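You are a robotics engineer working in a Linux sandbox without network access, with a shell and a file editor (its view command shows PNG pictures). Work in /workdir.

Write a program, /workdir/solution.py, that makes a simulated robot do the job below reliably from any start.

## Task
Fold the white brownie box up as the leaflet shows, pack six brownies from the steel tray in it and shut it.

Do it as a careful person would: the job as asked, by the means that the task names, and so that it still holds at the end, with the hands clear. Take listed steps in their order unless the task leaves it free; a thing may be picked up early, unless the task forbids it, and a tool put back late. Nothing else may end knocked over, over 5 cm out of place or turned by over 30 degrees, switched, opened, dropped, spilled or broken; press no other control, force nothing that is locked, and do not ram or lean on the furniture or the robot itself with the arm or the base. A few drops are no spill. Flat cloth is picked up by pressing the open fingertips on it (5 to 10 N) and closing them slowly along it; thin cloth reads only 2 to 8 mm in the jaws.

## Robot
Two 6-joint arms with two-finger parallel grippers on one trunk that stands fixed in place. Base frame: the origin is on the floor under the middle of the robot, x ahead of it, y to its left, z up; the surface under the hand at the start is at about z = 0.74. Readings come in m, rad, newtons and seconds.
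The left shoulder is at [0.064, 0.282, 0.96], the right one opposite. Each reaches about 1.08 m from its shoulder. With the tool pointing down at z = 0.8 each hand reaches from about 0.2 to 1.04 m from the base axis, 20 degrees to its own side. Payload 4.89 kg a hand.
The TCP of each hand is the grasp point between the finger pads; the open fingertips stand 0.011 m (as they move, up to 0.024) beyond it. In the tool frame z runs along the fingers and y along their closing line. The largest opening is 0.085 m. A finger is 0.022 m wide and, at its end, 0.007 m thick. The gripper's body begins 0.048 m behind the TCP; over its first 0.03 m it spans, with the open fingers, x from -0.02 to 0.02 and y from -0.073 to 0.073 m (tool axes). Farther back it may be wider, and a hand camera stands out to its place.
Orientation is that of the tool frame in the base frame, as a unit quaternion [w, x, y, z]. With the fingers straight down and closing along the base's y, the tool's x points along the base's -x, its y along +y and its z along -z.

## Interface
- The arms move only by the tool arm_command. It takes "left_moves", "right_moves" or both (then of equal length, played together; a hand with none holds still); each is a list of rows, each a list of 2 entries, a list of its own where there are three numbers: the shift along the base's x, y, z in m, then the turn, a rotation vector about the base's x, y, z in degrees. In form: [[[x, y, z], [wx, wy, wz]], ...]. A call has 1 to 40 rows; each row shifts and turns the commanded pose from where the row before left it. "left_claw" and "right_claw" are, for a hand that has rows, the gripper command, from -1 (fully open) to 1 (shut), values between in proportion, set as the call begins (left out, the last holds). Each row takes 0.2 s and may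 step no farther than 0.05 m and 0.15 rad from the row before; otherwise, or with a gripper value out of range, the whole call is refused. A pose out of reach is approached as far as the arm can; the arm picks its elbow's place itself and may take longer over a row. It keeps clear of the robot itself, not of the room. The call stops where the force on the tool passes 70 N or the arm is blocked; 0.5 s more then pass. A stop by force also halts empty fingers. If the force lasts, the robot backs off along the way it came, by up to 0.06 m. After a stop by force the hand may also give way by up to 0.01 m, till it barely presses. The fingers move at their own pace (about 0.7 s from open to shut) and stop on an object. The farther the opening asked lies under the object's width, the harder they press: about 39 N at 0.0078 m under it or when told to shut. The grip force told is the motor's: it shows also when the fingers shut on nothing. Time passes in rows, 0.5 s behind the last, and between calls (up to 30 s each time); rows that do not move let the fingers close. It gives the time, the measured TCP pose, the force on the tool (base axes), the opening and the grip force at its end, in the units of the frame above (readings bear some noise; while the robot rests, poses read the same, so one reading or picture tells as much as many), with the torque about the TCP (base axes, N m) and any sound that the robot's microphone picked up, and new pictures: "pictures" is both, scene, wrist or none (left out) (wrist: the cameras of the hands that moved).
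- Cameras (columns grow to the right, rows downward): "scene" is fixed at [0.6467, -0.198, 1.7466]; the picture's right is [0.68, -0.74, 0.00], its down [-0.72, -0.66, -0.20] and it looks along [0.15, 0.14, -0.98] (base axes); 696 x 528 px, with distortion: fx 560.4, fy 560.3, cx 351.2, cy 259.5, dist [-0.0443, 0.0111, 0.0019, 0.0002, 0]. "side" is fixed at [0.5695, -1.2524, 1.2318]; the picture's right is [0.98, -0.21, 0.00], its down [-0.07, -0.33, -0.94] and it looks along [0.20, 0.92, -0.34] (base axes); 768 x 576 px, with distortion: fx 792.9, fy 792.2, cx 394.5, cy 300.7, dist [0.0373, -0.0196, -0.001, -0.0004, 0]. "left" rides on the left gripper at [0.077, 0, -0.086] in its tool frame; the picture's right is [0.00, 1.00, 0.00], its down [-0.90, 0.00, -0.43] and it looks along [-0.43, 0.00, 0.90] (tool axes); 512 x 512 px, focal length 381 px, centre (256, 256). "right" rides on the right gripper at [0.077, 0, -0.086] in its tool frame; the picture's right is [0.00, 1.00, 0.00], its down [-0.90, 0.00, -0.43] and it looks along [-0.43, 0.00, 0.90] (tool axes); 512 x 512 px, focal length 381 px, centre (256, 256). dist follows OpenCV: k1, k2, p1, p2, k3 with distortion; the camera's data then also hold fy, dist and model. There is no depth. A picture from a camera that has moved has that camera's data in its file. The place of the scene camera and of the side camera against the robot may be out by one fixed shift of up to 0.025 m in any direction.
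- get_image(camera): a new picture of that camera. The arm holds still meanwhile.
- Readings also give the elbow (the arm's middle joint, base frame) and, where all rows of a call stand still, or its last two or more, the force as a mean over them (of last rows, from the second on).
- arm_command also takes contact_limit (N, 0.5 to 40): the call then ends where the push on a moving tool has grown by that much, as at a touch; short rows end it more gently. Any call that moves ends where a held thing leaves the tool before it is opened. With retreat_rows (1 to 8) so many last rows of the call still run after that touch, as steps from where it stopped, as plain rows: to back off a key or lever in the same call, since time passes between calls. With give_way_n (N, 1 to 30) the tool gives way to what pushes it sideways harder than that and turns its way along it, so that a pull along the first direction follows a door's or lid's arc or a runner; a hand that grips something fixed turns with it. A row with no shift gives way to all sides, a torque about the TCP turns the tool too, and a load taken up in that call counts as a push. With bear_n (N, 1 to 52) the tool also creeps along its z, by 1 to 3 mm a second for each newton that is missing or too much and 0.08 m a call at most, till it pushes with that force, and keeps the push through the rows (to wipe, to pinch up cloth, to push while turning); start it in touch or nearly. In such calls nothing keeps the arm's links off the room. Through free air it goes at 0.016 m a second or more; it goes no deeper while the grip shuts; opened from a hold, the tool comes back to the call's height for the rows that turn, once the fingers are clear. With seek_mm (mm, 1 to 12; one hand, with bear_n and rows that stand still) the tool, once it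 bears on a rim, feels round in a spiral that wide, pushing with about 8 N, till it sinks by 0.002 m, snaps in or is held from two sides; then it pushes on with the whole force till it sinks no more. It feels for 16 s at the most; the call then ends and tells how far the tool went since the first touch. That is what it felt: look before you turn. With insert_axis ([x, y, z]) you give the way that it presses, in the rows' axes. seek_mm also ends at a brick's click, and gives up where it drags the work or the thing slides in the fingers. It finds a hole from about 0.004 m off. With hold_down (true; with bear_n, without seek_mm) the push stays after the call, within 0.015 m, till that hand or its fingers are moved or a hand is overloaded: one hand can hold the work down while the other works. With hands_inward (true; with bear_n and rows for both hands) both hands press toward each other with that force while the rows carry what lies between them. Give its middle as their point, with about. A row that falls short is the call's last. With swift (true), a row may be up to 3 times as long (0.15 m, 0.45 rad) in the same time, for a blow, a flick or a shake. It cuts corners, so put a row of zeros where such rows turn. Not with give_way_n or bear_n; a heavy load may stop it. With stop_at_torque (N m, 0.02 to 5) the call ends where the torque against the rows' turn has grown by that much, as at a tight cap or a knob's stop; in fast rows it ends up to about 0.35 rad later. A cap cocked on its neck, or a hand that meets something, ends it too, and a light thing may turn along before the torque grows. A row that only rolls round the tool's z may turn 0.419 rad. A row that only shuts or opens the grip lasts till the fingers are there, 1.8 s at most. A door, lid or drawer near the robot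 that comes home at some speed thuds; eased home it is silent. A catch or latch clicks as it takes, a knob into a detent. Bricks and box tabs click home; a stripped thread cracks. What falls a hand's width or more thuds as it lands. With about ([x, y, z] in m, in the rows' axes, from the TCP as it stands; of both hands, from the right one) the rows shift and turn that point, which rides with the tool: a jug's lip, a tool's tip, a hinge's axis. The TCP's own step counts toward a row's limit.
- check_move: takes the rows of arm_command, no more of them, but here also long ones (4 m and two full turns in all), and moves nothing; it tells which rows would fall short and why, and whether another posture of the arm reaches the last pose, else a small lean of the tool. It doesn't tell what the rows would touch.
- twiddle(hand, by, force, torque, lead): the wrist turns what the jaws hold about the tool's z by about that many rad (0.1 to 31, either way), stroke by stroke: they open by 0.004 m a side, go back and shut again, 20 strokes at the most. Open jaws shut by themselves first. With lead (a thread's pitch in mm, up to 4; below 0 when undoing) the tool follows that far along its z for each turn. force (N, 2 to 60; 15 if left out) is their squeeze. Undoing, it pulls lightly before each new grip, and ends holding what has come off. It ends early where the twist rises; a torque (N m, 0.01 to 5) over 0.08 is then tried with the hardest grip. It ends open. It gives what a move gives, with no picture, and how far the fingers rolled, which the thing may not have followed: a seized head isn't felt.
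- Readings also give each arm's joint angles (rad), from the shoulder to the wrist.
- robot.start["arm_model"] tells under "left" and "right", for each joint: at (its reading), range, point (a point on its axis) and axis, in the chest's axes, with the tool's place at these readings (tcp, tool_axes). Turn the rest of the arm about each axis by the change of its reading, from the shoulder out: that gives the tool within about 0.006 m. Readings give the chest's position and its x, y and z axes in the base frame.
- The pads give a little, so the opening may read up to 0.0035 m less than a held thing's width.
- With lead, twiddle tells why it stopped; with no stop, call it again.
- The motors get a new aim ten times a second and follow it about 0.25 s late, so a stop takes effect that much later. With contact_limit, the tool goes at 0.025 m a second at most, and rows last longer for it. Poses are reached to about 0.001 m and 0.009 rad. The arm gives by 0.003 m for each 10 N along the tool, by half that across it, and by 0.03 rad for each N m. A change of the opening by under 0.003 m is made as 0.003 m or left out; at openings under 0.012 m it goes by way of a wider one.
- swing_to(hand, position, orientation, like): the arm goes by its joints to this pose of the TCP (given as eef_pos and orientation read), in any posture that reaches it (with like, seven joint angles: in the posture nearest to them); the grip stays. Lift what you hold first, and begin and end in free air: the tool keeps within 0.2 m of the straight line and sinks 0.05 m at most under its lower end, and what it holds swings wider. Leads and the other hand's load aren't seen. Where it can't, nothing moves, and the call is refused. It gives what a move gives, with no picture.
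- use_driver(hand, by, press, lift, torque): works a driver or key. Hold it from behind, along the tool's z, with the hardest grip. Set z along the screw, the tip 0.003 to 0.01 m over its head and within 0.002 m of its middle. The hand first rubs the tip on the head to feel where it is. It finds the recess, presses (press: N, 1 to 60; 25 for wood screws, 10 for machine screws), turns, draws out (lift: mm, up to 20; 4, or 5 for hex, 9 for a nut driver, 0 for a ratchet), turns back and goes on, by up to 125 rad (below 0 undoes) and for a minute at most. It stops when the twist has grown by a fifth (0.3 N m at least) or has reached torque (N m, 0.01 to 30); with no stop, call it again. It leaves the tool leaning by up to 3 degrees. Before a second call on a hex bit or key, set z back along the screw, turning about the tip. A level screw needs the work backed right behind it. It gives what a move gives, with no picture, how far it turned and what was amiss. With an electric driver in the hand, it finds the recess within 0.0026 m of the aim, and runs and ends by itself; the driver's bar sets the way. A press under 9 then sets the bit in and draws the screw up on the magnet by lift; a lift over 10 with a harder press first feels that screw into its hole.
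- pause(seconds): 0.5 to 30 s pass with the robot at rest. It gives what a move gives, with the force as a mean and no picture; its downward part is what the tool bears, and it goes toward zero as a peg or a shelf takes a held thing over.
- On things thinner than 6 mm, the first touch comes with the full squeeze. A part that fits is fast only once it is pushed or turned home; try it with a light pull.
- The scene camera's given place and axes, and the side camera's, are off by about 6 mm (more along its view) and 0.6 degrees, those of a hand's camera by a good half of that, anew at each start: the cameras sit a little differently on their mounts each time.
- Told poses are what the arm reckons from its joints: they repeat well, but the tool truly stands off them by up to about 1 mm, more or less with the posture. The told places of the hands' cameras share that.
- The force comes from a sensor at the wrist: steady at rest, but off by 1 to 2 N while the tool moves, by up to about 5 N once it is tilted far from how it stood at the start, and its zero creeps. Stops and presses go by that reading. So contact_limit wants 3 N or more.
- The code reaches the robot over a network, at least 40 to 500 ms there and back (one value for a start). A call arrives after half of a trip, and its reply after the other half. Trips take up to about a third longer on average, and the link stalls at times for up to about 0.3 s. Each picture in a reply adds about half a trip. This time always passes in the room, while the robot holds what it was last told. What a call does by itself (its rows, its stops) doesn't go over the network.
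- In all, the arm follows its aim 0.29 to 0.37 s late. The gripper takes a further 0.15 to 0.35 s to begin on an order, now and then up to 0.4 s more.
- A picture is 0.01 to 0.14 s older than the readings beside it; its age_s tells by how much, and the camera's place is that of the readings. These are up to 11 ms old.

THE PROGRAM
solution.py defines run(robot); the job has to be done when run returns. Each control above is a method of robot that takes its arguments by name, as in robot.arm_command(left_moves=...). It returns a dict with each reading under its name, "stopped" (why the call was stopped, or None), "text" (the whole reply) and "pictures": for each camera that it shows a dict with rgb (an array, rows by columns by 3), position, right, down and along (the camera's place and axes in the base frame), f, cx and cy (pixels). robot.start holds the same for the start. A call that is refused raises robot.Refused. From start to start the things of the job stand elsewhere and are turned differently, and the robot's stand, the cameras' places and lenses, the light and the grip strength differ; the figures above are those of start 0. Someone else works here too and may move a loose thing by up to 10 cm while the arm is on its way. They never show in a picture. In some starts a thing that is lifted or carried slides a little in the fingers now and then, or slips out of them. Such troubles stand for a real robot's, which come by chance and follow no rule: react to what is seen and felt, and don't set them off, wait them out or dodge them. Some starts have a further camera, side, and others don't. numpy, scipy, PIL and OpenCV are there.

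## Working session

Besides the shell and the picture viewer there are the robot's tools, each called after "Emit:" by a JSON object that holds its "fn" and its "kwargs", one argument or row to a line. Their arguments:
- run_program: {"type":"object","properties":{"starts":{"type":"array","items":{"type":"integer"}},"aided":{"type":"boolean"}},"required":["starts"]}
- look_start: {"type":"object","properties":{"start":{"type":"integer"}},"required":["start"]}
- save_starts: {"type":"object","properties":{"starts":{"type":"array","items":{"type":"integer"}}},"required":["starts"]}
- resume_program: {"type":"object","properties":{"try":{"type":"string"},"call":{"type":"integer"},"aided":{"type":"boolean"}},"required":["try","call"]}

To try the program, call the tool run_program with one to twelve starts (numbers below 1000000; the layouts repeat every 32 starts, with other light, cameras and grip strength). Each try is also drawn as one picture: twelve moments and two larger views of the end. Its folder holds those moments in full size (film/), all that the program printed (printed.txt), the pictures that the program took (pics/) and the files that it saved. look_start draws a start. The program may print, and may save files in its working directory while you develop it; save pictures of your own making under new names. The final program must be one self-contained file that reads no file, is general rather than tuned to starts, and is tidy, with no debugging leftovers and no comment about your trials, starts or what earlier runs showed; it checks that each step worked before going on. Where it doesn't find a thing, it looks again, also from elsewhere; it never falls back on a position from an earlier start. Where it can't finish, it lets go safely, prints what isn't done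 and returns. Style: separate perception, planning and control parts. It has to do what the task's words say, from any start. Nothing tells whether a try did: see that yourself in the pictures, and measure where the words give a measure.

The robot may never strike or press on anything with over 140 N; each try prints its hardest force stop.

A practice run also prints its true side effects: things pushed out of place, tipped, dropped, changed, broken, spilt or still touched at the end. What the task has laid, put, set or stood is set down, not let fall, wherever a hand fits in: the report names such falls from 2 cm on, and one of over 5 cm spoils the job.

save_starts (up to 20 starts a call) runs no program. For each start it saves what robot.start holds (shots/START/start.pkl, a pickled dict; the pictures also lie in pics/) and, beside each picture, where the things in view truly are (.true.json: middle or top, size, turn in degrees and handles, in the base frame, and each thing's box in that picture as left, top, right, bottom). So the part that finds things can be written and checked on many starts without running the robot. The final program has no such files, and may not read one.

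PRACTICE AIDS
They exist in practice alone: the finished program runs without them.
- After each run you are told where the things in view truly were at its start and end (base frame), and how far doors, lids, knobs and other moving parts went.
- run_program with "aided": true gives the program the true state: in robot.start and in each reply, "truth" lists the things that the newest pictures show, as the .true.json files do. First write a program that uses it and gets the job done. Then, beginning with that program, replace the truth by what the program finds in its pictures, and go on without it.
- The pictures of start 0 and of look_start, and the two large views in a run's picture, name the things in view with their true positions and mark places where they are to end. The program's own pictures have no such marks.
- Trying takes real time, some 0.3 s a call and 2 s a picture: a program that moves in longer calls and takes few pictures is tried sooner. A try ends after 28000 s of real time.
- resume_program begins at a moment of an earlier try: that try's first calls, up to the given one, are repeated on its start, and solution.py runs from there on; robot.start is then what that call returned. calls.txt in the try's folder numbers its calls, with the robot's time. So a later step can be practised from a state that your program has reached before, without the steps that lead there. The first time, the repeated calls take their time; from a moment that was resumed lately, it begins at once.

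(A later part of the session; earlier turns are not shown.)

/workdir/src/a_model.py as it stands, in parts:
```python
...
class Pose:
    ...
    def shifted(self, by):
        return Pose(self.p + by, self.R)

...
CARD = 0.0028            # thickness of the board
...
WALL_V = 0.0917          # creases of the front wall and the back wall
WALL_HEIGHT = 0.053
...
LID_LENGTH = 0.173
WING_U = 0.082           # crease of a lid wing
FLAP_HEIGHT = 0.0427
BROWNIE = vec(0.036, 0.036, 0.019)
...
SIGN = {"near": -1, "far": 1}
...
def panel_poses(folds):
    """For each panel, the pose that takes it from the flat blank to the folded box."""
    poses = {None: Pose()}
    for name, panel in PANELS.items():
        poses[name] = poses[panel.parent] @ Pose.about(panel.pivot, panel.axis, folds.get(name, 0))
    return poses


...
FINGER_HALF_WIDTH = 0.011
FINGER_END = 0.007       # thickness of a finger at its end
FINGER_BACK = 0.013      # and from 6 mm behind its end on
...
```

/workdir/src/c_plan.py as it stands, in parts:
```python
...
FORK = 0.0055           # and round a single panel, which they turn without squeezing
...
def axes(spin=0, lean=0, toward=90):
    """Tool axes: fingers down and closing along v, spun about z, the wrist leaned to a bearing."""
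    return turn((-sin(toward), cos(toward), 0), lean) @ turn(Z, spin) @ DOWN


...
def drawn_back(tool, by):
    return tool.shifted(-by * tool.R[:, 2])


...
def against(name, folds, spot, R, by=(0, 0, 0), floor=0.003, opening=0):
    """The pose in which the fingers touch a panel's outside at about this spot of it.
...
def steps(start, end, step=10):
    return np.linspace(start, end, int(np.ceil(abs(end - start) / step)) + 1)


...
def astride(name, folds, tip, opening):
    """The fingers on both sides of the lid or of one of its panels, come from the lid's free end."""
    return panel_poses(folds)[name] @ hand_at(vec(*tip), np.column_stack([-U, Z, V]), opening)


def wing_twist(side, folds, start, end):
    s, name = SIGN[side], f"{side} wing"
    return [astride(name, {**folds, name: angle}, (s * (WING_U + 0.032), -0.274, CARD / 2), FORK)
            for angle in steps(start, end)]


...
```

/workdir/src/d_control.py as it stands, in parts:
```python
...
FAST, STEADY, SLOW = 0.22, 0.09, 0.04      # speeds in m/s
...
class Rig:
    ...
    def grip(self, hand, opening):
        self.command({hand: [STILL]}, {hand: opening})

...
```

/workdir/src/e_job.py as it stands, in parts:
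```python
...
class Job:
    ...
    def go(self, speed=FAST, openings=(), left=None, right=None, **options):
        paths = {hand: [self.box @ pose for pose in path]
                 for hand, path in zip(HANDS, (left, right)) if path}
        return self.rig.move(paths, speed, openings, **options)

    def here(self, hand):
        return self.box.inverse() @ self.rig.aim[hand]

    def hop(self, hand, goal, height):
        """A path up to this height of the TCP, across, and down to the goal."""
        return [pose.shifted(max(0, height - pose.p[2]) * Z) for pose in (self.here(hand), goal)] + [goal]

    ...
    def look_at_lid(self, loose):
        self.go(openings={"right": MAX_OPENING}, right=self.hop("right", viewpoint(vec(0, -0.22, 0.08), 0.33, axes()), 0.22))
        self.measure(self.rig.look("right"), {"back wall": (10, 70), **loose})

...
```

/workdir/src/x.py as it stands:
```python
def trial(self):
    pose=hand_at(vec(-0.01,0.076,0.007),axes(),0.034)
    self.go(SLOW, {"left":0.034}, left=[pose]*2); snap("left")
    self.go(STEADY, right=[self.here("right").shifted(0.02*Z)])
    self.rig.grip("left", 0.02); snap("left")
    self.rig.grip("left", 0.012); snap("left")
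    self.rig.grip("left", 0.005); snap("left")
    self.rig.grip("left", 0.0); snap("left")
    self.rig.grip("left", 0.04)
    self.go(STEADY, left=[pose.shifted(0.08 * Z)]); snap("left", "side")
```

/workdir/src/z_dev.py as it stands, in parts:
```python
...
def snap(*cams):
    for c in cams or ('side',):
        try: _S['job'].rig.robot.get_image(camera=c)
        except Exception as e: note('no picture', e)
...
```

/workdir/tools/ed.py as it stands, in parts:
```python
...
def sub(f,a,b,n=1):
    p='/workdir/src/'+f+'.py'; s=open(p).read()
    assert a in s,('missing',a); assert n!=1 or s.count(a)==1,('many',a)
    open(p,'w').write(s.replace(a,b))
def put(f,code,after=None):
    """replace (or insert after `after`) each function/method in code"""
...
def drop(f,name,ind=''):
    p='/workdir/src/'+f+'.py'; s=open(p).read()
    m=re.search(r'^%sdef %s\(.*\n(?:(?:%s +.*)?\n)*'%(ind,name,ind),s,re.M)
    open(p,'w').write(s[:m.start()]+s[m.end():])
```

```bash
cd /workdir && cat src/e_job.py src/z_dev.py; cat tools/build.py tools/ed.py tools/p.sh
```

```text
# ======================================================================================
# The job
# ======================================================================================

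class Job:
    def __init__(self, robot):
        self.rig = Rig(robot)
        self.box = Pose.flat(0.8, -0.15, TABLE_HEIGHT, 0)
        self.folds = {}
        self.table_edge = self.tray = None

    # ---- moves in the box frame ----

    def go(self, speed=FAST, openings=(), left=None, right=None, **options):
        paths = {hand: [self.box @ pose for pose in path]
                 for hand, path in zip(HANDS, (left, right)) if path}
        return self.rig.move(paths, speed, openings, **options)

    def here(self, hand):
        return self.box.inverse() @ self.rig.aim[hand]

    def hop(self, hand, goal, height):
        """A path up to this height of the TCP, across, and down to the goal."""
        return [pose.shifted(max(0, height - pose.p[2]) * Z) for pose in (self.here(hand), goal)] + [goal]

    def within_reach(self, hand, choices):
        """The first of these paths that the hand can follow."""
        for path in choices:
            if self.rig.reaches(hand, [self.box @ pose for pose in path]):
                return path
        raise Failure(f"the work is out of the {hand} hand's reach")

    def left_over(self, u, v, least_lean=30):
        """The left hand standing on the card here, leaned out of the right one's way."""
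        poses = (standing(u, v, CARD, axes(toward - 90, lean, toward))
                 for lean in range(least_lean, 46, 5) for toward in (105, 120, 135))
        return self.within_reach("left", ([pose, pose.shifted(0.07 * Z)] for pose in poses))[0]

    def pin(self, hand, pose, height, gap=0.004, force=30):
        """Pins the box to the table with the shut fingers at this pose."""
        self.go(openings={hand: 0}, **{hand: self.hop(hand, pose.shifted((gap + 0.012) * Z), height)})
        self.go(SLOW, **{hand: [pose.shifted(gap * Z)]})
        self.rig.press_down(hand, force)

    def look_at_lid(self, loose):
        self.go(openings={"right": MAX_OPENING}, right=self.hop("right", viewpoint(vec(0, -0.22, 0.08), 0.33, axes()), 0.22))
        self.measure(self.rig.look("right"), {"back wall": (10, 70), **loose})

    # ---- looking ----

    def relocate(self, view, span=0.016, yaw_span=4, loose=()):
        """Finds the box in a view by the panels whose place is known; False if it isn't there."""
        unknown = ["floor"] + [name for other in loose for name in carried_by(other)]
        box, model = self.box, (self.folds, [name for name in PANELS if name not in unknown])
        if span > 0.016:
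            box = search_box(view, box, *model, span, yaw_span, 0.01)
        fits = [fit_box([view], guess, *model) for guess in (box, search_box(view, box, *model, 0.016, 4, 0.004))]
        matches = [box_match(view, fit, *model) for fit in fits]
        if max(matches) < 0.5:
            return False
        self.box = fits[np.argmax(matches)]
        return True

    def locate(self, loose=()):
        """Looks at the box from above, finds it anew and measures the loose folds in their ranges."""
        for distance in (0.4, 0.47):
            pose = viewpoint(vec(0, -0.08, 0), distance, axes(-self.box.yaw))
            up, *path = self.hop("right", pose, 0.095 if self.folds else 0.04)
            self.go(right=[up])
            self.go(openings={"right": MAX_OPENING}, right=path)
            view = self.rig.look("right")
            if self.relocate(view, loose=loose) or self.relocate(view, 0.15, 40, loose):
                return self.measure(view, dict(loose))
        raise Failure("the box is lost from sight")

    def measure(self, view, loose):
        for name, (low, high) in loose.items():
            names = [other for other in carried_by(name) if other == name or other not in loose]
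            self.folds[name], score = measure_fold([view], self.box, self.folds, name, low, high, names)

    def find_blank(self):
        view, guess = self.rig.view("right", self.rig.reading), self.box
        for x, y in ((0, 0), (0, 0.15), (0, -0.2), (-0.15, 0), (0.1, 0)):
            if self.relocate(view, 0.24, 60):
                return view
            self.box = guess.shifted(vec(x, y, 0))
            self.go(right=[viewpoint(vec(0, -0.06, 0), 0.44, axes())])
            view = self.rig.look("right")
        raise Failure("the flat box is not in sight")

    def find_tray(self):
        """Gives the places of the brownies on the tray."""
        aim = guess = self.box.p + vec(-0.02, 0.33, 0)
        for x, y in ((-0.12, 0.05), (0.1, 0.05), (0, 0.15), (0, -0.08), (0, 0)):
            self.rig.move({"left": [viewpoint(aim, 0.38, axes())]})
            found = find_brownies(self.rig.look("left"), self.box.p[2] + TRAY_FLOOR, aim, 0.25)
            if len(found) >= BROWNIE_COUNT:
                return found
            aim = np.mean([place.p for place in found], 0) if found else guess + vec(x, y, 0)
            aim = aim + vec(0.02, 0.1 * y, 0)
        raise Failure("the tray with the brownies is not in sight")

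    # ---- steps ----

    def survey(self):
        """Finds blank, tray and table edge, and from the blank how the right camera sits."""
        rig = self.rig
        views = [self.find_blank()]
        for spin, x in ((80, -0.1), (-80, -0.1), (-80, -0.2), (-80, -0.28)):
            aim = self.box.p + vec(x, -0.08, 0)
            rig.move({"right": [viewpoint(aim, 0.34, axes(spin))]})
            before = self.box
            views.append(rig.look("right"))
            if not self.relocate(views[-1]):
                self.relocate(views[-1], 0.13, 35)
            if np.linalg.norm(self.box.p - before.p) > 0.025:
                views = views[-1:]
            if len(views) > 2:
                self.box = fit_box(views, self.box, {}, PANELS, rig.mounts, (16, 10, 5, 3, 2))
                edges = [find_table_edge(view, self.box) for view in views[-2:]]
                if any(edges):
                    self.table_edge = np.mean([edge for edge in edges if edge])
                    break
        else:
            raise Failure("the edge of the table is not in sight")
        self.go(right=[viewpoint(vec(0, -0.12, 0), 0.34, axes(-self.box.yaw))])
        self.tray = tray_corners(self.find_tray())

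    def drag(self, shift):
        """Slides the box by this shift (base frame) with the fingertips pressed on its floor."""
        grips = (standing(0.01, -0.065, CARD, axes(-self.box.yaw, lean, 200)) for lean in (0, 15, 30))
        above, grip = self.within_reach("right", ([g.shifted(0.04 * Z), g] for g in grips))
        self.go(openings={"right": 0}, right=self.hop("right", grip.shifted(0.016 * Z), above.p[2]))
        self.go(SLOW, right=[grip.shifted(0.002 * Z)])
        self.rig.command({"right": [STILL] * 2}, {}, bear_n=14)
        self.rig.move({"right": [self.rig.aim["right"].shifted(DRAG_SLIP * shift)]}, STEADY, bear_n=14)
        self.box = self.box.shifted(shift)
        self.locate()

    def square_up(self):
        push, swing = squaring_push(self.box.yaw)
        self.go(openings={"right": 0}, right=self.hop("right", push[0].shifted(0.012 * Z), 0.07))
        self.go(SLOW, right=push[:1])
        self.go(SLOW, right=push, contact_limit=8)
        self.box = self.box @ swing
        self.locate()

    def slide_to_edge(self):
        goal = work_place(self.box, self.table_edge, self.tray)
        # It needs room to turn, both from the tray and from the edge.
        room = abs(sin(self.box.yaw)) * vec(0.1, -0.04, 0)
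        self.drag(goal.p + room + 0.01 * U - self.box.p)
        for _ in range(7):
            shift = goal.p - self.box.p
            if abs(self.box.yaw) > 2:
                self.square_up()
            elif abs(shift[0]) > 0.004 or not -0.008 < shift[1] < 0.025:
                self.drag(shift)
            else:
                return
        raise Failure("the flat box could not be slid to the table's edge")

    def crease_side(self, side):
        for a in (150, 158, 164, 170, 175):
            self.go(SLOW, right=side_arc(side, a, a, 0) * 2)
        snap("side", "right")
        self.go(STEADY, right=side_arc(side, 170, 80, 0))
        self.folds.update({f"{side} side": 90, f"{side} front ear": -45, f"{side} back ear": -45})

    def raise_far_side(self):
        arc = self.within_reach("right", (side_arc("far", 30, 140, lean) for lean in range(30, 9, -4)))
        ramp = standing(SIDE_U + 0.043, -0.045, 0.003, arc[0].R)
        beside = ramp.shifted(0.022 * U)
        tipper = self.left_over(-0.115, 0.06)
        self.go(openings={"left": 0, "right": 0}, right=self.hop("right", beside.shifted(0.02 * Z), 0.1),
                left=self.hop("left", tipper.shifted(0.015 * Z), 0.08))
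        self.go(SLOW, left=[tipper.shifted(vec(0.006, 0, -0.015))], right=[beside])
        self.go(SLOW, left=[self.here("left"), tipper.shifted(vec(0.008, 0, 0.005))], right=[ramp])
        self.box = self.box @ Pose(-0.009 * U)
        self.pin("left", self.left_over(0, 0.055), 0.06, gap=0.012)
        self.go(STEADY, right=arc)
        self.crease_side("far")
        self.locate({"far side": (0, 110)})

    def raise_near_side(self):
        arc = side_arc("near", -10, 140, 45)
        self.go(openings={"right": 0}, right=self.hop("right", arc[0].shifted(-0.03 * U), 0.11))
        self.go(STEADY, right=arc)
        self.crease_side("near")
        self.locate({f"{side} side": (0, 110) for side in SIGN})

    def fold_ears(self):
        for place in ("back", "front"):
            if place == "front":
                self.pin("left", self.left_over(0.01, 0.188, 35), 0.05)
            for side in SIGN:
                name = f"{side} {place} ear"
                sweep = ear_sweep(name, self.folds)
                self.go(openings={"right": EAR_SWEEP}, right=self.hop("right", sweep[0], 0.1))
                self.go(STEADY, right=sweep[:-1])
                self.go(STEADY, right=sweep[-1:])
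                self.rig.grip("right", EAR_PINCH); snap("right")
                self.go(SLOW, right=[sweep[-1].shifted(0.045 * Z)])
                self.folds[name] = 85
            self.locate({**{f"{side} side": (40, 110) for side in SIGN},
                         **{f"{side} {place} ear": (0, 140) for side in SIGN}})

    def raise_front_wall(self):
        self.go(openings={"right": 0}, right=self.hop("right", standing(0.005, -0.05, 0.02, axes(0, 30, -90)), 0.1))
        self.pin("right", standing(0.005, -0.06, CARD, axes(0, 30, -90)), 0)
        edge_u = self.table_edge - (self.box @ (0.2 * V))[0]
        arc = front_wall_arc(edge_u, 30)
        self.go(left=self.hop("left", arc[0].shifted(0.025 * V + 0.03 * Z), 0.05))
        self.go(SLOW, left=[arc[0].shifted(0.025 * V)])
        self.go(STEADY, left=arc[:6])
        self.go(STEADY, left=arc[6:9])
        self.go(STEADY, left=arc[9:]); snap()

    def lock_front_wall(self):
        roll = [roll_over(over, STRADDLE)[0] for over in steps(15, 95)]
        self.go(STEADY, {"left": STRADDLE}, left=roll[:1] * 3)
        self.go(SLOW, left=roll)
        for over in (110, 125, 140):
            pose, opening = roll_over(over)
            self.go(SLOW, {"left": opening}, left=[pose] * 2)
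        pinch = hand_at(vec(-0.01, WALL_V + CARD / 2 - 0.017, 0.006), axes(), 0.034)
        self.go(SLOW, {"left": 0.034}, left=[pinch])
        self.go(STEADY, right=[self.here("right").shifted(0.02 * Z)])
        self.rig.grip("left", 0.006)
        self.box = self.box @ Pose(-0.012 * V)
        self.rig.grip("left", 0.03)
        self.folds.update(rolled(180))
        self.go(left=self.hop("left", self.left_over(0, 0.2).shifted(0.07 * Z), 0.1))
        self.locate()

    def seat_tabs(self):
        self.pin("right", standing(0.0, WALL_V - 0.005, WALL_HEIGHT + CARD, axes()), 0.1); snap("right")
        self.go(STEADY, right=[self.here("right").shifted(0.03 * Z)])

    def raise_back_wall(self):
        arc = back_wall_arc(-4, 104)
        self.go(openings={"right": 0}, right=self.hop("right", arc[0].shifted(-0.03 * V), 0.11))
        self.pin("left", self.left_over(0.02, -0.035), 0.1, force=38)
        self.go(STEADY, right=arc + back_wall_arc(104, 24))
        self.go(right=[self.here("right").shifted(-0.07 * V - 0.02 * U)])
        self.look_at_lid({})

    def fold_wings(self):
        for side in SIGN:
            twist = wing_twist(side, self.folds, 0, 110)
            self.go(openings={"right": 0.04}, right=self.hop("right", drawn_back(twist[0], 0.06), 0.2))
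            self.go(STEADY, right=twist[:1])
            self.rig.grip("right", FORK)
            self.go(STEADY, right=twist + wing_twist(side, self.folds, 110, 55))
            self.rig.grip("right", 0.016)
            self.go(STEADY, right=[drawn_back(self.here("right"), 0.09)])
            lift = [wing_cradle(side, wall, 45)[0] for wall in steps(self.folds["back wall"] - 6, 78)]
            opening = wing_cradle(side, 0, 45)[1]
            self.go(openings={"right": opening}, right=[drawn_back(lift[0], 0.09)])
            self.go(STEADY, right=lift); snap("right")
            for angle in (70, 95, 120, 145, 166):
                pose, opening = wing_cradle(side, 78, angle)
                self.go(SLOW, {"right": opening}, right=[pose] * 2)
            snap("right")
            pose, opening = wing_cradle(side, 78, 120)
            self.go(SLOW, {"right": opening}, right=[pose])
            self.go(STEADY, {"right": 0.058}, right=[wing_cradle(side, wall, 80)[0] for wall in steps(78, 25)])
            self.go(right=[drawn_back(self.here("right"), 0.09)])
            self.folds[f"{side} wing"] = 90
            self.look_at_lid({f"{side} wing": (30, 130)})

    def fold_flap(self):
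        twist = flap_twist(self.folds, 0, 135)
        self.go(openings={"right": 0.05}, right=self.hop("right", drawn_back(twist[0], 0.05), 0.2))
        self.go(STEADY, right=twist[:1]); snap("right")
        self.rig.grip("right", FORK)
        self.go(STEADY, right=twist); snap("right", "side")
        self.go(STEADY, right=flap_twist(self.folds, 135, 62))
        self.rig.grip("right", 0.03)
        self.go(STEADY, right=[drawn_back(self.here("right"), 0.05)]); snap()

    STEPS = (survey, slide_to_edge, raise_far_side, raise_near_side, fold_ears, raise_front_wall, lock_front_wall,
             seat_tabs, raise_back_wall, fold_wings, fold_flap)


def run(robot):
    job = Job(robot)
    for step in Job.STEPS:
        step(job)


# ---------------- development tail ----------------
import pickle as _pk, time as _tm, traceback as _tb, sys as _sys, os as _os
np.set_printoptions(precision=4, suppress=True, linewidth=200)
_log = open('log.txt', 'w'); _t0 = _tm.time(); _S = dict(n=0, truth={}, box=None, job=None, shown={}, views=0)
def note(*a): print(*a, file=_log, flush=True)
_NAMES = {'right': 'near', 'left': 'far'}
def _short(n): return ''.join(w[0] for w in n.split()) if ' ' in n else n
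def _take(r):
    for x in r.get('truth') or []:
        if x['name'] == 'white brownie box': _S['box'] = x
        elif 'now' in x: _S['truth'][' '.join(_NAMES.get(w, w) for w in x['name'].split()[3:])] = x['now']
    _S['brownies'] = [x for x in r.get('truth') or [] if x['name'] == 'brownie']
class _Proxy:
    def __init__(s, robot): s.r = robot; s.start = robot.start; s.Refused = robot.Refused
    def __getattr__(s, name):
        def call(**kw):
            r = getattr(s.r, name)(**kw); _S['n'] += 1; _take(r); job = _S['job']
            f = _sys._getframe(1); chain = []
            while f:
                if isinstance(f.f_locals.get('self'), Job) and f.f_code.co_name not in ('go', 'w'): chain.append(f.f_code.co_name)
                f = f.f_back
            if name != 'arm_command': return r
            o = ['#%d %.0fs %s' % (_S['n'], r['t'], chain[0] if chain else '')]
            for h in HANDS:
                if h + '_moves' not in kw and np.linalg.norm(np.subtract(r[h + '_wrist_force'], _S['shown'].get(h, 0))) > 5: o.append('%s:F(%.0f %.0f %.0f)' % (h[0], *r[h + '_wrist_force'])); _S['shown'][h] = r[h + '_wrist_force']
                if h + '_moves' in kw:
                    _S['shown'][h] = r[h + '_wrist_force']
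                    p = job.box.inverse() @ np.array(r[h + '_eef_pos']) * 1000
                    o.append('%s(%.0f %.0f %.1f) F(%.0f %.0f %.0f) w%.1f' % (h[0].upper(), *p, *r[h + '_wrist_force'], 1000 * r[h + '_grip_width']) + (' g%.0f' % r[h + '_grasp_force'] if r[h + '_grip_width'] > 0.001 and r[h + '_grasp_force'] > 0.6 else ''))
            b = _S['box']
            if b:
                e = 'B(%.0f %.0f %.0f y%.0f t%.0f)' % (*(1000 * (np.array(b['centre']) - job.box.p - [0, 0, .001])), wrap(b['yaw'] + 180 - job.box.yaw), b['tilt'])
                e = e.replace('-0 ', '0 ')
                if e != _S['shown'].get('B'): o.append(e); _S['shown']['B'] = e
            for k, v in _S['truth'].items():
                if abs(v - _S['shown'].get(k, 0)) > 1.5: o.append('%s=%.0f' % (_short(k), v)); _S['shown'][k] = v
            o += [l.replace('; the commanded pose is now the measured one', '')[:170] for l in r['text'].split('\n') if l and not l.startswith(('t:', 'left_', 'right_', 'chest')) and 'joints allow' not in l]
            note(*o)
            return r
        return call
def _wrap(cls, name, after):
    f = getattr(cls, name)
    def w(self, *a, **k):
        r = f(self, *a, **k); after(self, r, *a); return r
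    setattr(cls, name, w)
def _keep(self, v, *a):
    job = _S['job']; _S['views'] += 1
    _pk.dump(dict(pic=a[1]['pictures'][a[0]], hand=a[0], clear=v.clear.astype(bool), mount=self.mounts[a[0]], box=(job.box.p, job.box.R), folds=dict(job.folds), truth=dict(_S['truth']), tbox=_S['box'], brownies=_S.get('brownies')), open('v%03d.pkl' % _S['n'], 'wb'))
_wrap(Rig, 'view', _keep)
_mf = measure_fold
def measure_fold(views, box, folds, name, *a):
    r = _mf(views, box, folds, name, *a); note('   fold', name, '%.0f (%.2f)' % r); return r
_bm = box_match
def box_match(view, box, *a):
    r = _bm(view, box, *a); b = _S['box']
    note('   match %.2f' % r, box.p[:2], '%.1f' % box.yaw, 'err', b and np.round(1000 * (box.p[:2] - b['centre'][:2]), 1)); return r
def snap(*cams):
    for c in cams or ('side',):
        try: _S['job'].rig.robot.get_image(camera=c)
        except Exception as e: note('no picture', e)
def _plain(x):
    if isinstance(x, Pose): return ('Pose', x.p, x.R)
    if isinstance(x, list): return [_plain(y) for y in x]
    return x
def _unplain(x):
    if isinstance(x, tuple) and x and isinstance(x[0], str) and x[0] == 'Pose': return Pose(*x[1:])
    if isinstance(x, list): return [_unplain(y) for y in x]
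    return x
def _save(job, name):
    _pk.dump(dict(job={k: _plain(v) for k, v in job.__dict__.items() if k != 'rig'}, mounts=job.rig.mounts, arms={h: a.__dict__ for h, a in job.rig.arms.items()}, n=_S['n'], truth=_S['truth']), open('state_%s.pkl' % name, 'wb'))
def run(robot):
    st = RESUME and _pk.load(open('/workdir/runs/%s/state_%s.pkl' % RESUME, 'rb'))
    if st: Arm.__init__ = lambda s, start, h: s.__dict__.update(st['arms'][h])
    job = _S['job'] = Job(_Proxy(robot)); _take(robot.start)
    todo = [s[1] if isinstance(s, tuple) else s for s in Job.STEPS]; names = [s.__name__ for s in todo]
    if st:
        job.__dict__.update({k: _unplain(v) for k, v in st['job'].items()}); job.rig.mounts = st['mounts']; _S['n'] = st['n']; _S['truth'] = {**st['truth'], **_S['truth']}
    try:
        for k in range(names.index(RESUME[1]) if st and RESUME[1] in names else names.index(FIRST) if FIRST else 0, len(names)):
            _save(job, names[k]); note('==', names[k], 'after call', _S['n'], 'real %.0f' % (_tm.time() - _t0))
            todo[k](job)
            if names[k] == 'survey': note('edge', job.table_edge, 'mounts', job.rig.mounts)
            if names[k] == LAST: break
        _save(job, names[k + 1] if k + 1 < len(names) else 'end'); note('== end after call', _S['n'])
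    except Exception:
        note(''.join(_tb.format_exc().splitlines(True)[-7:])); snap('side', 'scene')
    note('real %.0f' % (_tm.time() - _t0), {_short(k): round(v) for k, v in _S['truth'].items()})
import sys,pickle,glob
# build.py final | build.py dev [from=RUN:step] [first=step] [last=step]
src=''.join(open(f'/workdir/src/{n}.py').read().rstrip('\n')+'\n\n\n' for n in ('a_model','b_see','c_plan','d_control','e_job')).rstrip('\n')+'\n'
o=dict(a.split('=') for a in sys.argv[2:])
if sys.argv[1]=='dev':
    r=None
    if 'from' in o:
        n,s=o['from'].split(':'); d=glob.glob('/workdir/runs/%03d_*'%int(n))[0]; r=(d.split('/')[-1],s)
        print('resume',r[0],'call',pickle.load(open(f'{d}/state_{s}.pkl','rb'))['n'])
    if 'x' in o: src+='\n\n'+open('/workdir/src/x.py').read()+'\nJob.STEPS=Job.STEPS[:0]+(trial,)\n'
    src+='\nRESUME, FIRST, LAST = %r, %r, %r\n'%(r,o.get('first'),o.get('last'))+open('/workdir/src/z_dev.py').read()
else:
    src=''.join(l for l in src.splitlines(True) if not l.rstrip().endswith('#DEV'))
open('/workdir/solution.py','w').write(src); compile(src,'s','exec')
import re
def sub(f,a,b,n=1):
    p='/workdir/src/'+f+'.py'; s=open(p).read()
    assert a in s,('missing',a); assert n!=1 or s.count(a)==1,('many',a)
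    open(p,'w').write(s.replace(a,b))
def put(f,code,after=None):
    """replace (or insert after `after`) each function/method in code"""
    p='/workdir/src/'+f+'.py'; s=open(p).read()
    code=code.strip('\n'); ind=re.match(' *',code).group()
    gap='\n\n' if ind else '\n\n\n'
    for part in re.split(r'\n+(?=%sdef )'%ind,code):
        name=re.match(r' *def (\w+)',part).group(1)
        def span(name):
            m=re.search(r'^%sdef %s\(.*\n(?:(?:%s +.*)?\n)*'%(ind,name,ind),s,re.M)
            return m and (m.start(),m.start()+len(m.group().rstrip('\n')))
        sp=span(name)
        if sp: s=s[:sp[0]]+part+s[sp[1]:]
        else:
            e=span(after)[1]; s=s[:e]+gap+part+s[e:]
        after=name
    open(p,'w').write(s)
def drop(f,name,ind=''):
    p='/workdir/src/'+f+'.py'; s=open(p).read()
    m=re.search(r'^%sdef %s\(.*\n(?:(?:%s +.*)?\n)*'%(ind,name,ind),s,re.M)
    open(p,'w').write(s[:m.start()]+s[m.end():])
#!/bin/bash
# p.sh [tail lines] : logs of the latest run number
n=$(ls /workdir/runs | tail -1 | cut -d_ -f1)
for d in /workdir/runs/${n}_*; do echo $d; tail -n ${1:-200} $d/log.txt | cut -c1-${2:-250}; done; date
```

```bash
cd /workdir; tools/p.sh 70 220; ls runs/032*/ runs/032*/pics; cat tools/mont.py tools/show.py tools/all.py tools/crop.py
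```

```text
/workdir/runs/032_start19
== fold_wings after call 142 real 38
#143 260s fold_wings l:F(-4 1 37) R(-113 -325 130.6) F(2 1 -1) w40.4 B(2 0 0 y0 t0) nbe=84 bw=28 ns=90 fbe=84 fs=90 fw=90 nfe=90 wt=95 iw=84 ffe=90
#144 262s fold_wings R(-114 -272 102.6) F(1 0 -1) w40.4
#145 263s fold_wings R(-114 -271 102.9) F(2 1 -1) w4.8
#146 271s fold_wings R(-101 -260 123.9) F(4 1 -2) w5.6 g2 nlw=48
#147 272s fold_wings R(-101 -260 123.8) F(1 1 -2) w16.0
#148 274s fold_wings R(-101 -338 168.2) F(2 2 -2) w16.0
#149 278s fold_wings R(-82 -364 118.2) F(2 1 -2) w65.7
#150 282s fold_wings R(-82 -133 203.3) F(-0 -1 -1) w65.7 B(2 -1 0 y0 t0) nbe=89 lid=8 bw=75 fbe=89
#152 283s fold_wings R(-78 -129 205.1) F(-1 0 -1) w59.5 nlw=56
#153 284s fold_wings l:F(0 -3 37) R(-75 -125 207.0) F(-11 -1 -2) w50.1 g1 B(3 -1 1 y1 t0) nlw=80
#154 286s fold_wings R(-69 -126 209.7) F(-14 -0 1) w38.4 g1 B(4 -2 2 y1 t1) nlw=102 lid=11 bw=73
#155 287s fold_wings l:F(5 -5 40) R(-64 -129 211.3) F(-15 -0 4) w24.1 g2 B(4 -2 3 y1 t2) nlw=123 lid=13 lf=2 bw=69
#156 288s fold_wings R(-62 -134 211.4) F(-15 -2 5) w14.0 g12 B(5 -2 3 y2 t2) nlw=147 lid=6 bw=74
#158 290s fold_wings R(-69 -126 208.8) F(-10 0 -2) w37.2 B(5 -2 1 y2 t0) nlw=102 lid=9 lf=6
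#159 293s fold_wings R(-75 -277 96.6) F(1 1 -2) w58.0 B(5 -2 0 y2 t0) nlw=75 nbe=84 lid=1 lf=1 bw=28 fbe=84
#160 295s fold_wings R(-75 -358 135.0) F(1 1 -2) w58.0
#161 298s look_at_lid R(-8 -221 312.5) F(-1 0 0) w85.2 B(4 -2 0 y2 t0)
   fold back wall 35 (0.23)
   fold near wing 104 (0.06)
#163 302s fold_wings R(115 -309 154.6) F(1 1 -2) w40.0
#164 303s fold_wings l:F(-0 0 39) R(114 -260 119.4) F(1 0 -1) w41.6 B(3 0 0 y3 t0) bw=31
#165 305s fold_wings R(114 -261 119.8) F(1 0 -1) w6.0
#166 312s fold_wings l:F(-1 -4 37) R(98 -248 141.5) F(-6 -3 0) w3.2 g25 B(2 -2 0 y1 t0) nbe=87 lf=-10 bw=50 flw=54 fbe=87
#167 314s fold_wings R(98 -248 140.7) F(2 1 -2) w16.0 bw=40
#168 316s fold_wings R(101 -320 193.4) F(1 1 -2) w16.0 B(2 -2 0 y0 t0) nbe=84 bw=26 fbe=84
#169 320s fold_wings R(81 -349 145.3) F(2 1 -1) w66.0
#170 324s fold_wings R(82 -133 202.5) F(0 0 0) w66.0
#172 325s fold_wings R(77 -129 205.6) F(0 0 0) w59.2
#173 326s fold_wings R(72 -126 208.6) F(0 0 -0) w49.1
#174 327s fold_wings R(66 -126 209.4) F(0 0 0) w37.2
#175 329s fold_wings R(61 -130 210.5) F(0 0 0) w24.1
#176 330s fold_wings R(59 -133 210.0) F(0 0 1) w11.2
#178 331s fold_wings R(65 -126 209.9) F(-0 0 -0) w37.2
#179 335s fold_wings R(76 -278 96.9) F(2 1 -2) w58.4 lid=-8 bw=22
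#180 336s fold_wings R(74 -359 133.8) F(2 1 -2) w58.4
#181 340s look_at_lid R(-8 -220 313.2) F(-0 -0 0) w85.2
   fold back wall 65 (0.30)
   fold far wing 88 (0.14)
== fold_flap after call 182 real 196
#183 342s fold_flap R(0 -226 290.1) F(0 1 -0) w50.4
#184 344s fold_flap R(0 -205 244.2) F(0 0 0) w50.1
#186 345s fold_flap R(-0 -205 244.1) F(0 0 0) w5.6
#187 352s fold_flap R(0 -275 80.7) F(-1 1 2) w5.6
#190 357s fold_flap R(0 -210 219.8) F(-1 1 0) w5.6 B(2 -2 0 y1 t0)
#191 359s fold_flap R(0 -210 219.4) F(-1 1 0) w30.4
#192 360s fold_flap R(0 -189 265.3) F(-1 1 1) w30.4
== end after call 193
real 232 {'nlw': 75, 'nbe': 84, 'lid': -8, 'lf': -10, 'bw': 22, 'ns': 90, 'flw': 54, 'fbe': 84, 'fs': 90, 'fw': 90, 'nfe': 90, 'wt': 95, 'iw': 84, 'ffe': 90}
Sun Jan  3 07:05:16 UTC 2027
runs/032_start19/:
calls.txt
film
film.png
log.txt
pics
printed.txt
solution.py
state_end.pkl
state_fold_flap.pkl
state_fold_wings.pkl
v162.pkl
v182.pkl

runs/032_start19/pics:
179_right.json
179_right.png
190_right.json
190_right.png
196_right.json
196_right.png
202_right.json
202_right.png
212_right.json
212_right.png
219_right.json
219_right.png
224_right.json
224_right.png
227_right.json
227_right.png
231_right.json
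231_right.png
232_side.json
232_side.png
236_side.json
236_side.png
import sys,cv2,numpy as np,glob,os
# usage: mont.py out cols size[r] files...
out,cols,size=sys.argv[1],int(sys.argv[2]),sys.argv[3]
r=size.endswith('r'); size=int(size.rstrip('r'))
ims=[]
for f in sys.argv[4:]:
    im=cv2.imread(f)
    if r: im=im[::-1,::-1]
    k=size/im.shape[1]; im=cv2.resize(im,None,fx=k,fy=k,interpolation=cv2.INTER_CUBIC if k>1 else cv2.INTER_AREA)
    cv2.putText(im,os.path.basename(f)[:-4],(4,16),0,0.55,(0,0,255),2); ims.append(im)
H=max(i.shape[0] for i in ims); W=max(i.shape[1] for i in ims)
ims=[cv2.copyMakeBorder(i,0,H-i.shape[0],0,W-i.shape[1],0) for i in ims]
while len(ims)%cols: ims.append(np.zeros_like(ims[0]))
cv2.imwrite(f'/workdir/view/{out}.png',np.vstack([np.hstack(ims[i:i+cols]) for i in range(0,len(ims),cols)]))
# show.py RUN size n... : views with the true model drawn
exec(open('/workdir/tools/all.py').read())
def tfolds(d): return {k.replace('lid wing','wing').replace('lid flap','flap'):v for k,v in d['truth'].items()}
def tbox(d): b=d['tbox']; return Pose.flat(*b['centre'][:2],0.74,b['yaw']+180)
if __name__=='__main__':
    ims=[]; size=int(sys.argv[2])
    for n in sys.argv[3:]:
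        v=loadv(int(sys.argv[1]),int(n.rstrip('er')))
        im=draw(v,v.box,v.d['folds']) if 'e' in n else v.rgb[:,:,::-1] if 'r' in n else draw(v,tbox(v.d),tfolds(v.d))
        ims.append(cv2.resize(im,(size,size),interpolation=cv2.INTER_AREA)[::-1,::-1])
    cv2.imwrite('/workdir/view/a.png',np.hstack(ims))
import sys,pickle,json,time,glob
exec(''.join(open(f'/workdir/src/{n}.py').read() for n in ('a_model','b_see','c_plan','d_control','e_job')))
np.set_printoptions(precision=4,suppress=True,linewidth=200)
def loadv(run,n):
    d=pickle.load(open(glob.glob('/workdir/runs/%03d_*/v%03d.pkl'%(run,n))[0],'rb'))
    v=View(d['pic'],d['hand'],d['mount'],[]); v.clear=np.float32(d.get('clear',v.clear)); v.d=d; v.box=Pose(*d['box']); return v
def views(run): return sorted(int(f[-7:-4]) for f in glob.glob('/workdir/runs/%03d_*/v*.pkl'%run))
def draw(view,box,folds,k=2):
    im=cv2.resize(view.rgb[:,:,::-1],None,fx=k,fy=k,interpolation=cv2.INTER_CUBIC)
    P,A=visible_edges(folds,box.inverse()@view.pose.p)
    c=edge_contrast(view,box@P,A@box.R.T,2)
    for p,x in zip(view.project(box@P),c):
        if np.isfinite(x): cv2.circle(im,tuple(np.round((p+.5)*k-.5).astype(int).tolist()),1,(0,200,0) if x>0.4 else (0,0,255),-1)
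    return im
# crop.py cols size halfwidth(m) u,v,z [indices] : side pictures of the latest run, cropped round a point of the box
import sys,glob,json,pickle,cv2,numpy as np,os
d=os.environ.get('D') and glob.glob('/workdir/runs/'+os.environ['D']+'*')[0] or sorted(glob.glob('/workdir/runs/*'))[-1]
cam=os.environ.get('CAM','side')
st=pickle.load(open(sorted(glob.glob(d+'/state_*.pkl'),key=os.path.getmtime)[-1],'rb')); _,p,R=st['job']['box']
P=p+R@np.array([float(x) for x in sys.argv[4].split(',')]); cols,size,hw=int(sys.argv[1]),int(sys.argv[2]),float(sys.argv[3])
fs=sorted(glob.glob(d+'/pics/*_%s.png'%cam)); print(len(fs),'pictures')
if len(sys.argv)>5: fs=[fs[int(i)] for i in sys.argv[5:]]
ims=[]
for f in fs:
    c=json.load(open(f[:-4]+'.json')); M=np.array([c['right'],c['down'],c['along']]); l=M@(P-c['position']); F=c.get('f') or c['fx']
    x,y=F*l[0]/l[2]+c['cx'],F*l[1]/l[2]+c['cy']; k=size/(2*hw*F/l[2])
    im=cv2.warpAffine(cv2.imread(f),np.array([[k,0,size/2-k*x],[0,k,size*0.4-k*y]]),(size,int(size*.8)),flags=cv2.INTER_CUBIC)
    cv2.putText(im,os.path.basename(f)[:3],(4,16),0,0.55,(0,0,255),2); ims.append(im)
while len(ims)%cols: ims.append(np.zeros_like(ims[0]))
cv2.imwrite('/workdir/view/a.png',np.vstack([np.hstack(ims[i:i+cols]) for i in range(0,len(ims),cols)]))
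```

View /workdir/start0/pics/000_scene.png

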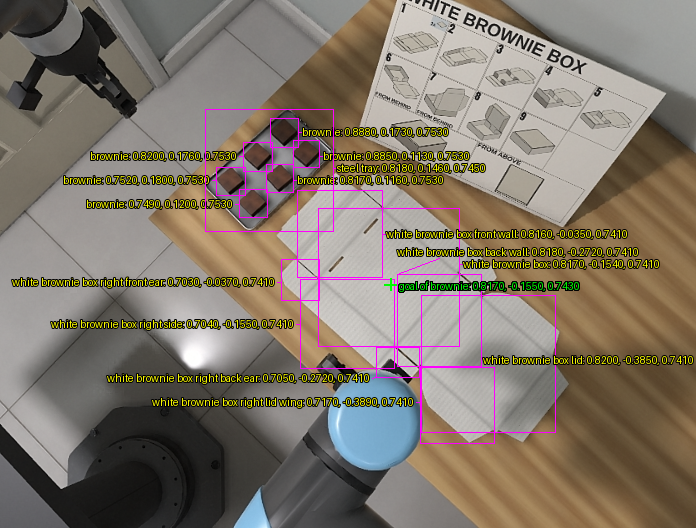

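```bash
cd /workdir && python3 tools/mont.py a 3 512 runs/032*/pics/{190,196,202}_right.png; ls view | head -50
```

```text
a.png
b.png
scenes0.png
scenes1.png
```

View /workdir/view/a.png

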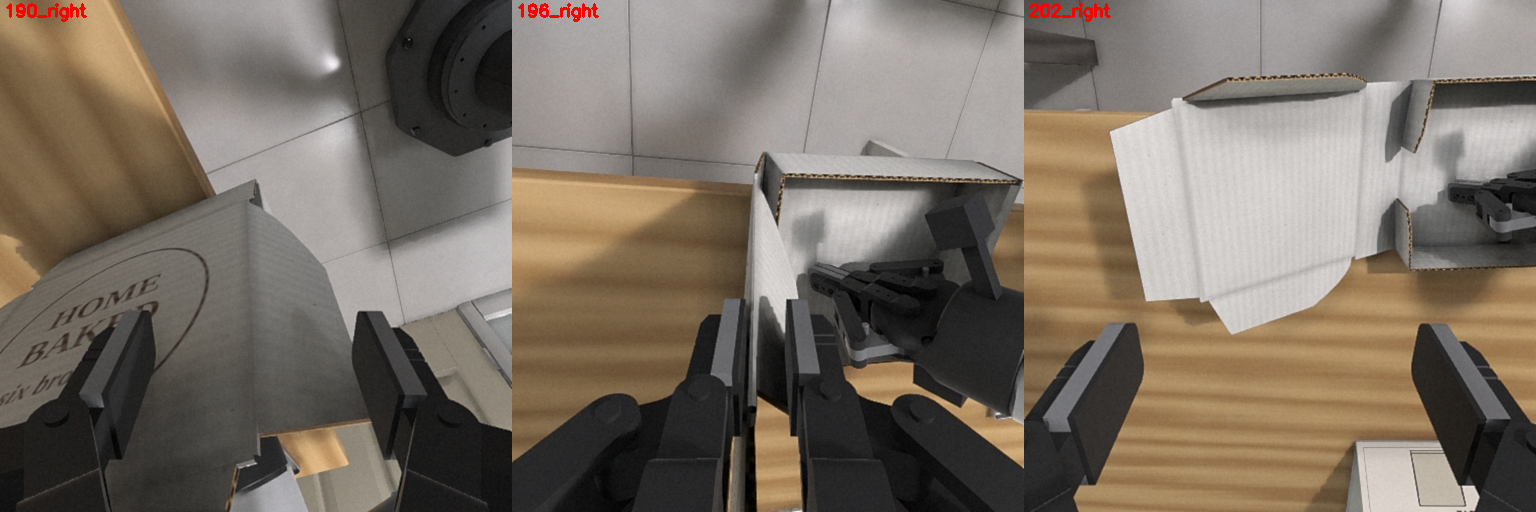

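```bash
cd /workdir && cat > /tmp/e.py <<'EOF'
exec(open('/workdir/tools/ed.py').read())
drop('c_plan','wing_cradle')
put('c_plan','''
def wing_push(side, wall, angle):
    """The side of the shut fingers on a wing, when the back wall and the wing have these angles."""
    s, name = SIGN[side], f"{side} wing"
    radius, overlap = (np.interp(angle, [90, 140], ends) for ends in ([WING_HEIGHT, 0.035], [0.018, 0]))
    flat = against(name, {name: angle}, (s * (WING_U + radius), -0.222), axes(), (s * FINGER_HALF_WIDTH, 0, -overlap))
    return panel_poses({"back wall": wall})["lid"] @ flat

def wing_crease(side, wall):
    """Stands a wing up, takes the lid down to the table by it, and there folds it right over."""
    return ([wing_push(side, wall, angle) for angle in steps(20, 98)]
            + [wing_push(side, angle, 98) for angle in steps(wall, 0)]
            + [wing_push(side, 0, angle) for angle in steps(98, 170)])

def flap_twist(folds, start, end):
    tip = (0, -WALL_V - WALL_HEIGHT - LID_LENGTH - 0.018, CARD / 2)
    return [astride("flap", {**folds, "flap": angle}, tip, FORK) for angle in steps(start, end)]

def lid_push(wall, lid):
    """The shut fingers behind the lid; low down on it they keep the back wall upright."""
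    radius = np.interp(wall + lid, [45, 85, 130, 155], [LID_LENGTH - 0.004, 0.03, 0.034, 0.075])
    by = (0, np.interp(wall, [45, 85], [FINGER_BACK, 0]), np.interp(wall, [30, 50], [-0.025, 0]))
    return against("lid", {"back wall": wall, "lid": lid}, (0, -WALL_V - WALL_HEIGHT - radius), axes(0, 42, -90), by)

def flap_push(lid, flap, R):
    radius, overlap = (np.interp(lid + flap, [125, 150], ends) for ends in ([FLAP_HEIGHT, 0.028], [0.015, 0]))
    return against("flap", {"back wall": 90, "lid": lid, "flap": flap},
                   (0, -WALL_V - WALL_HEIGHT - LID_LENGTH - radius), R, (0, -FINGER_END, -overlap))
''',after='wing_twist')
sub('a_model','FLAP_HEIGHT = ','WING_HEIGHT = 0.0445\nFLAP_HEIGHT = ')
put('e_job','''
    def twist(self, there, back):
        """Takes a panel of the lid between the fingers and turns it there and part way back."""
        self.go(openings={"right": 0.05}, right=self.hop("right", drawn_back(there[0], 0.06), 0.2))
        self.go(STEADY, right=there[:1])
        self.rig.grip("right", FORK)
        self.go(STEADY, right=there + back)
        self.rig.grip("right", 0.016)
        self.go(STEADY, right=[drawn_back(self.here("right"), 0.06)])

    def fold_wings(self):
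        for side in SIGN:
            self.twist(wing_twist(side, self.folds, 0, 110), wing_twist(side, self.folds, 110, 55))
        for side in ("far", "near"):
            crease = wing_crease(side, self.folds["back wall"])
            self.go(openings={"right": 0}, right=self.hop("right", crease[0].shifted(SIGN[side] * 0.01 * U), 0.18))
            self.go(STEADY, right=crease[:9]); snap("side")
            self.go(STEADY, right=crease[9:14]); snap("side")
            self.go(STEADY, right=crease[14:]); snap("side")
            self.go(STEADY, right=[wing_push(side, 0, angle) for angle in steps(170, 60)])
            self.folds[f"{side} wing"] = 90
            self.folds["back wall"] = 22
        self.look_at_lid({})
        self.folds["back wall"] = 22

    def fold_flap(self):
        self.twist(flap_twist(self.folds, 0, 112), flap_twist(self.folds, 112, 52))
        self.look_at_lid({})
''',after='raise_back_wall')
EOF
python3 /tmp/e.py && python3 tools/build.py dev from=31:fold_wings
```

```text
resume 031_start19 call 142
```

Emit:
{"fn": "resume_program", "kwargs": {
  "try": "031_start19",
  "call": 142,
  "aided": true
}}

```text
start 19: the program ran to its end; ended at 341 s after 38 calls; force stops 0; side effects: brownie box is still touched; picture: runs/033_start19/film.png
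truly, at the start (base frame, m): white brownie box middle [0.846, -0.151, 0.741], turned 146.0 degrees; brownie middle [0.712, 0.121, 0.753], turned -87.0 degrees; white brownie box inside top [0.845, -0.152, 0.743], turned 146.0 degrees; brownie middle [0.709, 0.181, 0.753], turned -90.0 degrees; brownie middle [0.844, 0.188, 0.753], turned -87.0 degrees; brownie middle [0.776, 0.185, 0.753], turned -84.0 degrees; brownie middle [0.78, 0.125, 0.753], turned -90.0 degrees; brownie middle [0.848, 0.128, 0.753], turned -84.0 degrees; white brownie box right lid wing middle [0.629, -0.288, 0.741], turned to 0.0 degrees (shut 90.0, open 0.0); white brownie box right back ear middle [0.687, -0.185, 0.741], turned to 0.0 degrees (shut 90.0, open 0.0); white brownie box lid middle [0.717, -0.342, 0.741], turned to 0.0 degrees (shut 90.0, open 0.0); white brownie box lid flap middle [0.656, -0.432, 0.741], turned to 0.0 degrees (shut 90.0, open 0.0); steel tray middle [0.778, 0.155, 0.745], turned -87.0 degrees; white brownie box back wall middle [0.78, -0.249, 0.741], turned to -0.0 degrees (shut 90.0, open 0.0); white brownie box right side middle [0.752, -0.087, 0.741], turned to 0.0 degrees (shut 90.0, open 0.0); white brownie box left lid wing middle [0.8, -0.403, 0.741], turned to 0.0 degrees (shut 90.0, open 0.0)
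truly, at the end (base frame, m): white brownie box middle [0.643, -0.166, 0.741], turned -179.0 degrees; brownie middle [0.712, 0.121, 0.753], turned -87.0 degrees; white brownie box inside top [0.643, -0.168, 0.743], turned -179.0 degrees; brownie middle [0.709, 0.181, 0.753], turned -90.0 degrees; brownie middle [0.844, 0.188, 0.753], turned -87.0 degrees; brownie middle [0.776, 0.185, 0.753], turned -84.0 degrees; brownie middle [0.78, 0.125, 0.753], turned -90.0 degrees; brownie middle [0.848, 0.128, 0.753], turned -84.0 degrees; white brownie box left side middle [0.73, -0.165, 0.768], turned to 89.8 degrees (shut 90.0, open 0.0); white brownie box left back ear middle [0.702, -0.256, 0.768], turned to 84.1 degrees (shut 90.0, open 0.0); white brownie box back wall middle [0.644, -0.284, 0.742], turned to 1.4 degrees (shut 90.0, open 0.0); white brownie box right back ear middle [0.587, -0.258, 0.768], turned to 84.2 degrees (shut 90.0, open 0.0); white brownie box right side middle [0.557, -0.167, 0.768], turned to 89.8 degrees (shut 90.0, open 0.0); white brownie box inner wall middle [0.642, -0.081, 0.768], turned to 84.5 degrees (shut 90.0, open 0.0); white brownie box front wall middle [0.642, -0.074, 0.768], turned to 89.5 degrees (shut 90.0, open 0.0); white brownie box wall top middle [0.642, -0.077, 0.794], turned to 94.8 degrees (shut 90.0, open 0.0)
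truly, parts that move: white brownie box right lid wing turns from 90 (shut) to 0 (open) degrees: 0 at the start, 0 to 54.7 on the way, 24.7 at the end; white brownie box right back ear turns from 90 (shut) to 0 (open) degrees: 0 at the start, 0 to 84.7 on the way, 84.2 at the end; white brownie box lid turns from 90 (shut) to 0 (open) degrees: 0 at the start, -2.7 to 0 on the way, -0.9 at the end; white brownie box lid flap turns from 90 (shut) to 0 (open) degrees: 0 at the start, -1.4 to 0.4 on the way, 0.4 at the end; white brownie box back wall turns from 90 (shut) to 0 (open) degrees: -0 at the start, -0 to 30.2 on the way, 1.4 at the end; white brownie box right side turns from 90 (shut) to 0 (open) degrees: 0 at the start, 0 to 89.8 on the way, 89.8 at the end; white brownie box left lid wing turns from 90 (shut) to 0 (open) degrees: 0 at the start, 0 to 167.9 on the way, 87.3 at the end; white brownie box left side turns from 90 (shut) to 0 (open) degrees: 89.7 at the start, 89.7 to 89.8 on the way, 89.8 at the end
```

```bash
cd /workdir && tools/p.sh 70 200; python3 tools/crop.py 3 480 0.2 0,-0.2,0.07
```

```text
/workdir/runs/033_start19
== fold_wings after call 142 real 0
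#143 260s twist l:F(-4 1 37) R(-114 -325 130.9) F(2 1 -2) w50.1 B(2 0 0 y0 t0) nbe=84 bw=28 ns=90 fbe=84 fs=90 fw=90 nfe=90 wt=95 iw=84 ffe=90
#144 261s twist R(-113 -272 102.1) F(1 1 -1) w50.1
#145 263s twist R(-113 -272 101.8) F(1 1 -2) w5.6
#146 271s twist R(-100 -259 124.3) F(3 1 -1) w3.2 g25 nlw=55
#147 272s twist R(-101 -259 125.3) F(2 0 -2) w16.0 nlw=53
#148 274s twist R(-101 -312 153.5) F(1 1 -2) w16.0
#149 277s twist R(115 -324 131.6) F(2 1 -2) w50.1
#150 278s twist R(113 -273 101.5) F(2 0 -2) w50.1
#151 280s twist R(114 -272 101.4) F(1 0 -2) w5.6 B(2 -1 0 y0 t0)
#152 288s twist R(100 -260 124.8) F(-1 -0 -2) w3.2 g25 bw=30 flw=54
#153 289s twist R(100 -259 124.9) F(2 1 -2) w16.0 bw=28
#154 290s twist R(100 -312 153.6) F(2 2 -2) w16.0
#155 295s fold_wings R(145 -193 87.0) F(-2 0 1) w0.0
#156 297s fold_wings R(91 -180 110.0) F(4 2 -0) w0.0 flw=100
#158 300s fold_wings R(91 -221 54.3) F(3 1 2) w0.0 lid=-3 bw=2
#160 302s fold_wings R(59 -221 34.2) F(2 1 4) w0.0 lid=-0 bw=0 flw=168
#162 305s fold_wings R(115 -222 45.7) F(-0 1 0) w0.0 flw=87
#163 309s fold_wings R(-145 -203 73.2) F(-1 0 1) w0.0
#164 311s fold_wings R(-90 -193 98.4) F(-1 -0 1) w0.0
#166 313s fold_wings R(-91 -222 53.3) F(-0 1 1) w0.0 nlw=49
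#168 315s fold_wings R(-59 -222 33.0) F(-1 1 0) w0.0
#170 318s fold_wings R(-116 -222 45.9) F(0 1 1) w0.0 nlw=25
#171 321s look_at_lid R(-9 -220 312.1) F(-0 1 0) w85.2
   fold back wall 38 (0.19)
== fold_flap after call 172 real 115
#173 325s twist R(1 -397 124.0) F(2 0 -1) w50.4
#174 326s twist R(-0 -340 101.7) F(2 1 -2) w50.4
#175 328s twist R(-0 -340 101.9) F(2 1 -1) w6.0
#176 336s twist R(0 -313 126.8) F(0 0 -0) w6.0
#177 337s twist R(1 -314 126.3) F(0 0 -0) w16.0
#178 339s twist R(-0 -330 184.1) F(0 0 -0) w16.0
#179 341s look_at_lid R(-8 -219 312.6) F(-1 -0 0) w85.2
   fold back wall 38 (0.19)
== end after call 180
real 149 {'nlw': 25, 'nbe': 84, 'lid': -1, 'lf': 0, 'bw': 1, 'ns': 90, 'flw': 87, 'fbe': 84, 'fs': 90, 'fw': 90, 'nfe': 90, 'wt': 95, 'iw': 84, 'ffe': 90}
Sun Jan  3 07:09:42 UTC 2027
6 pictures
```

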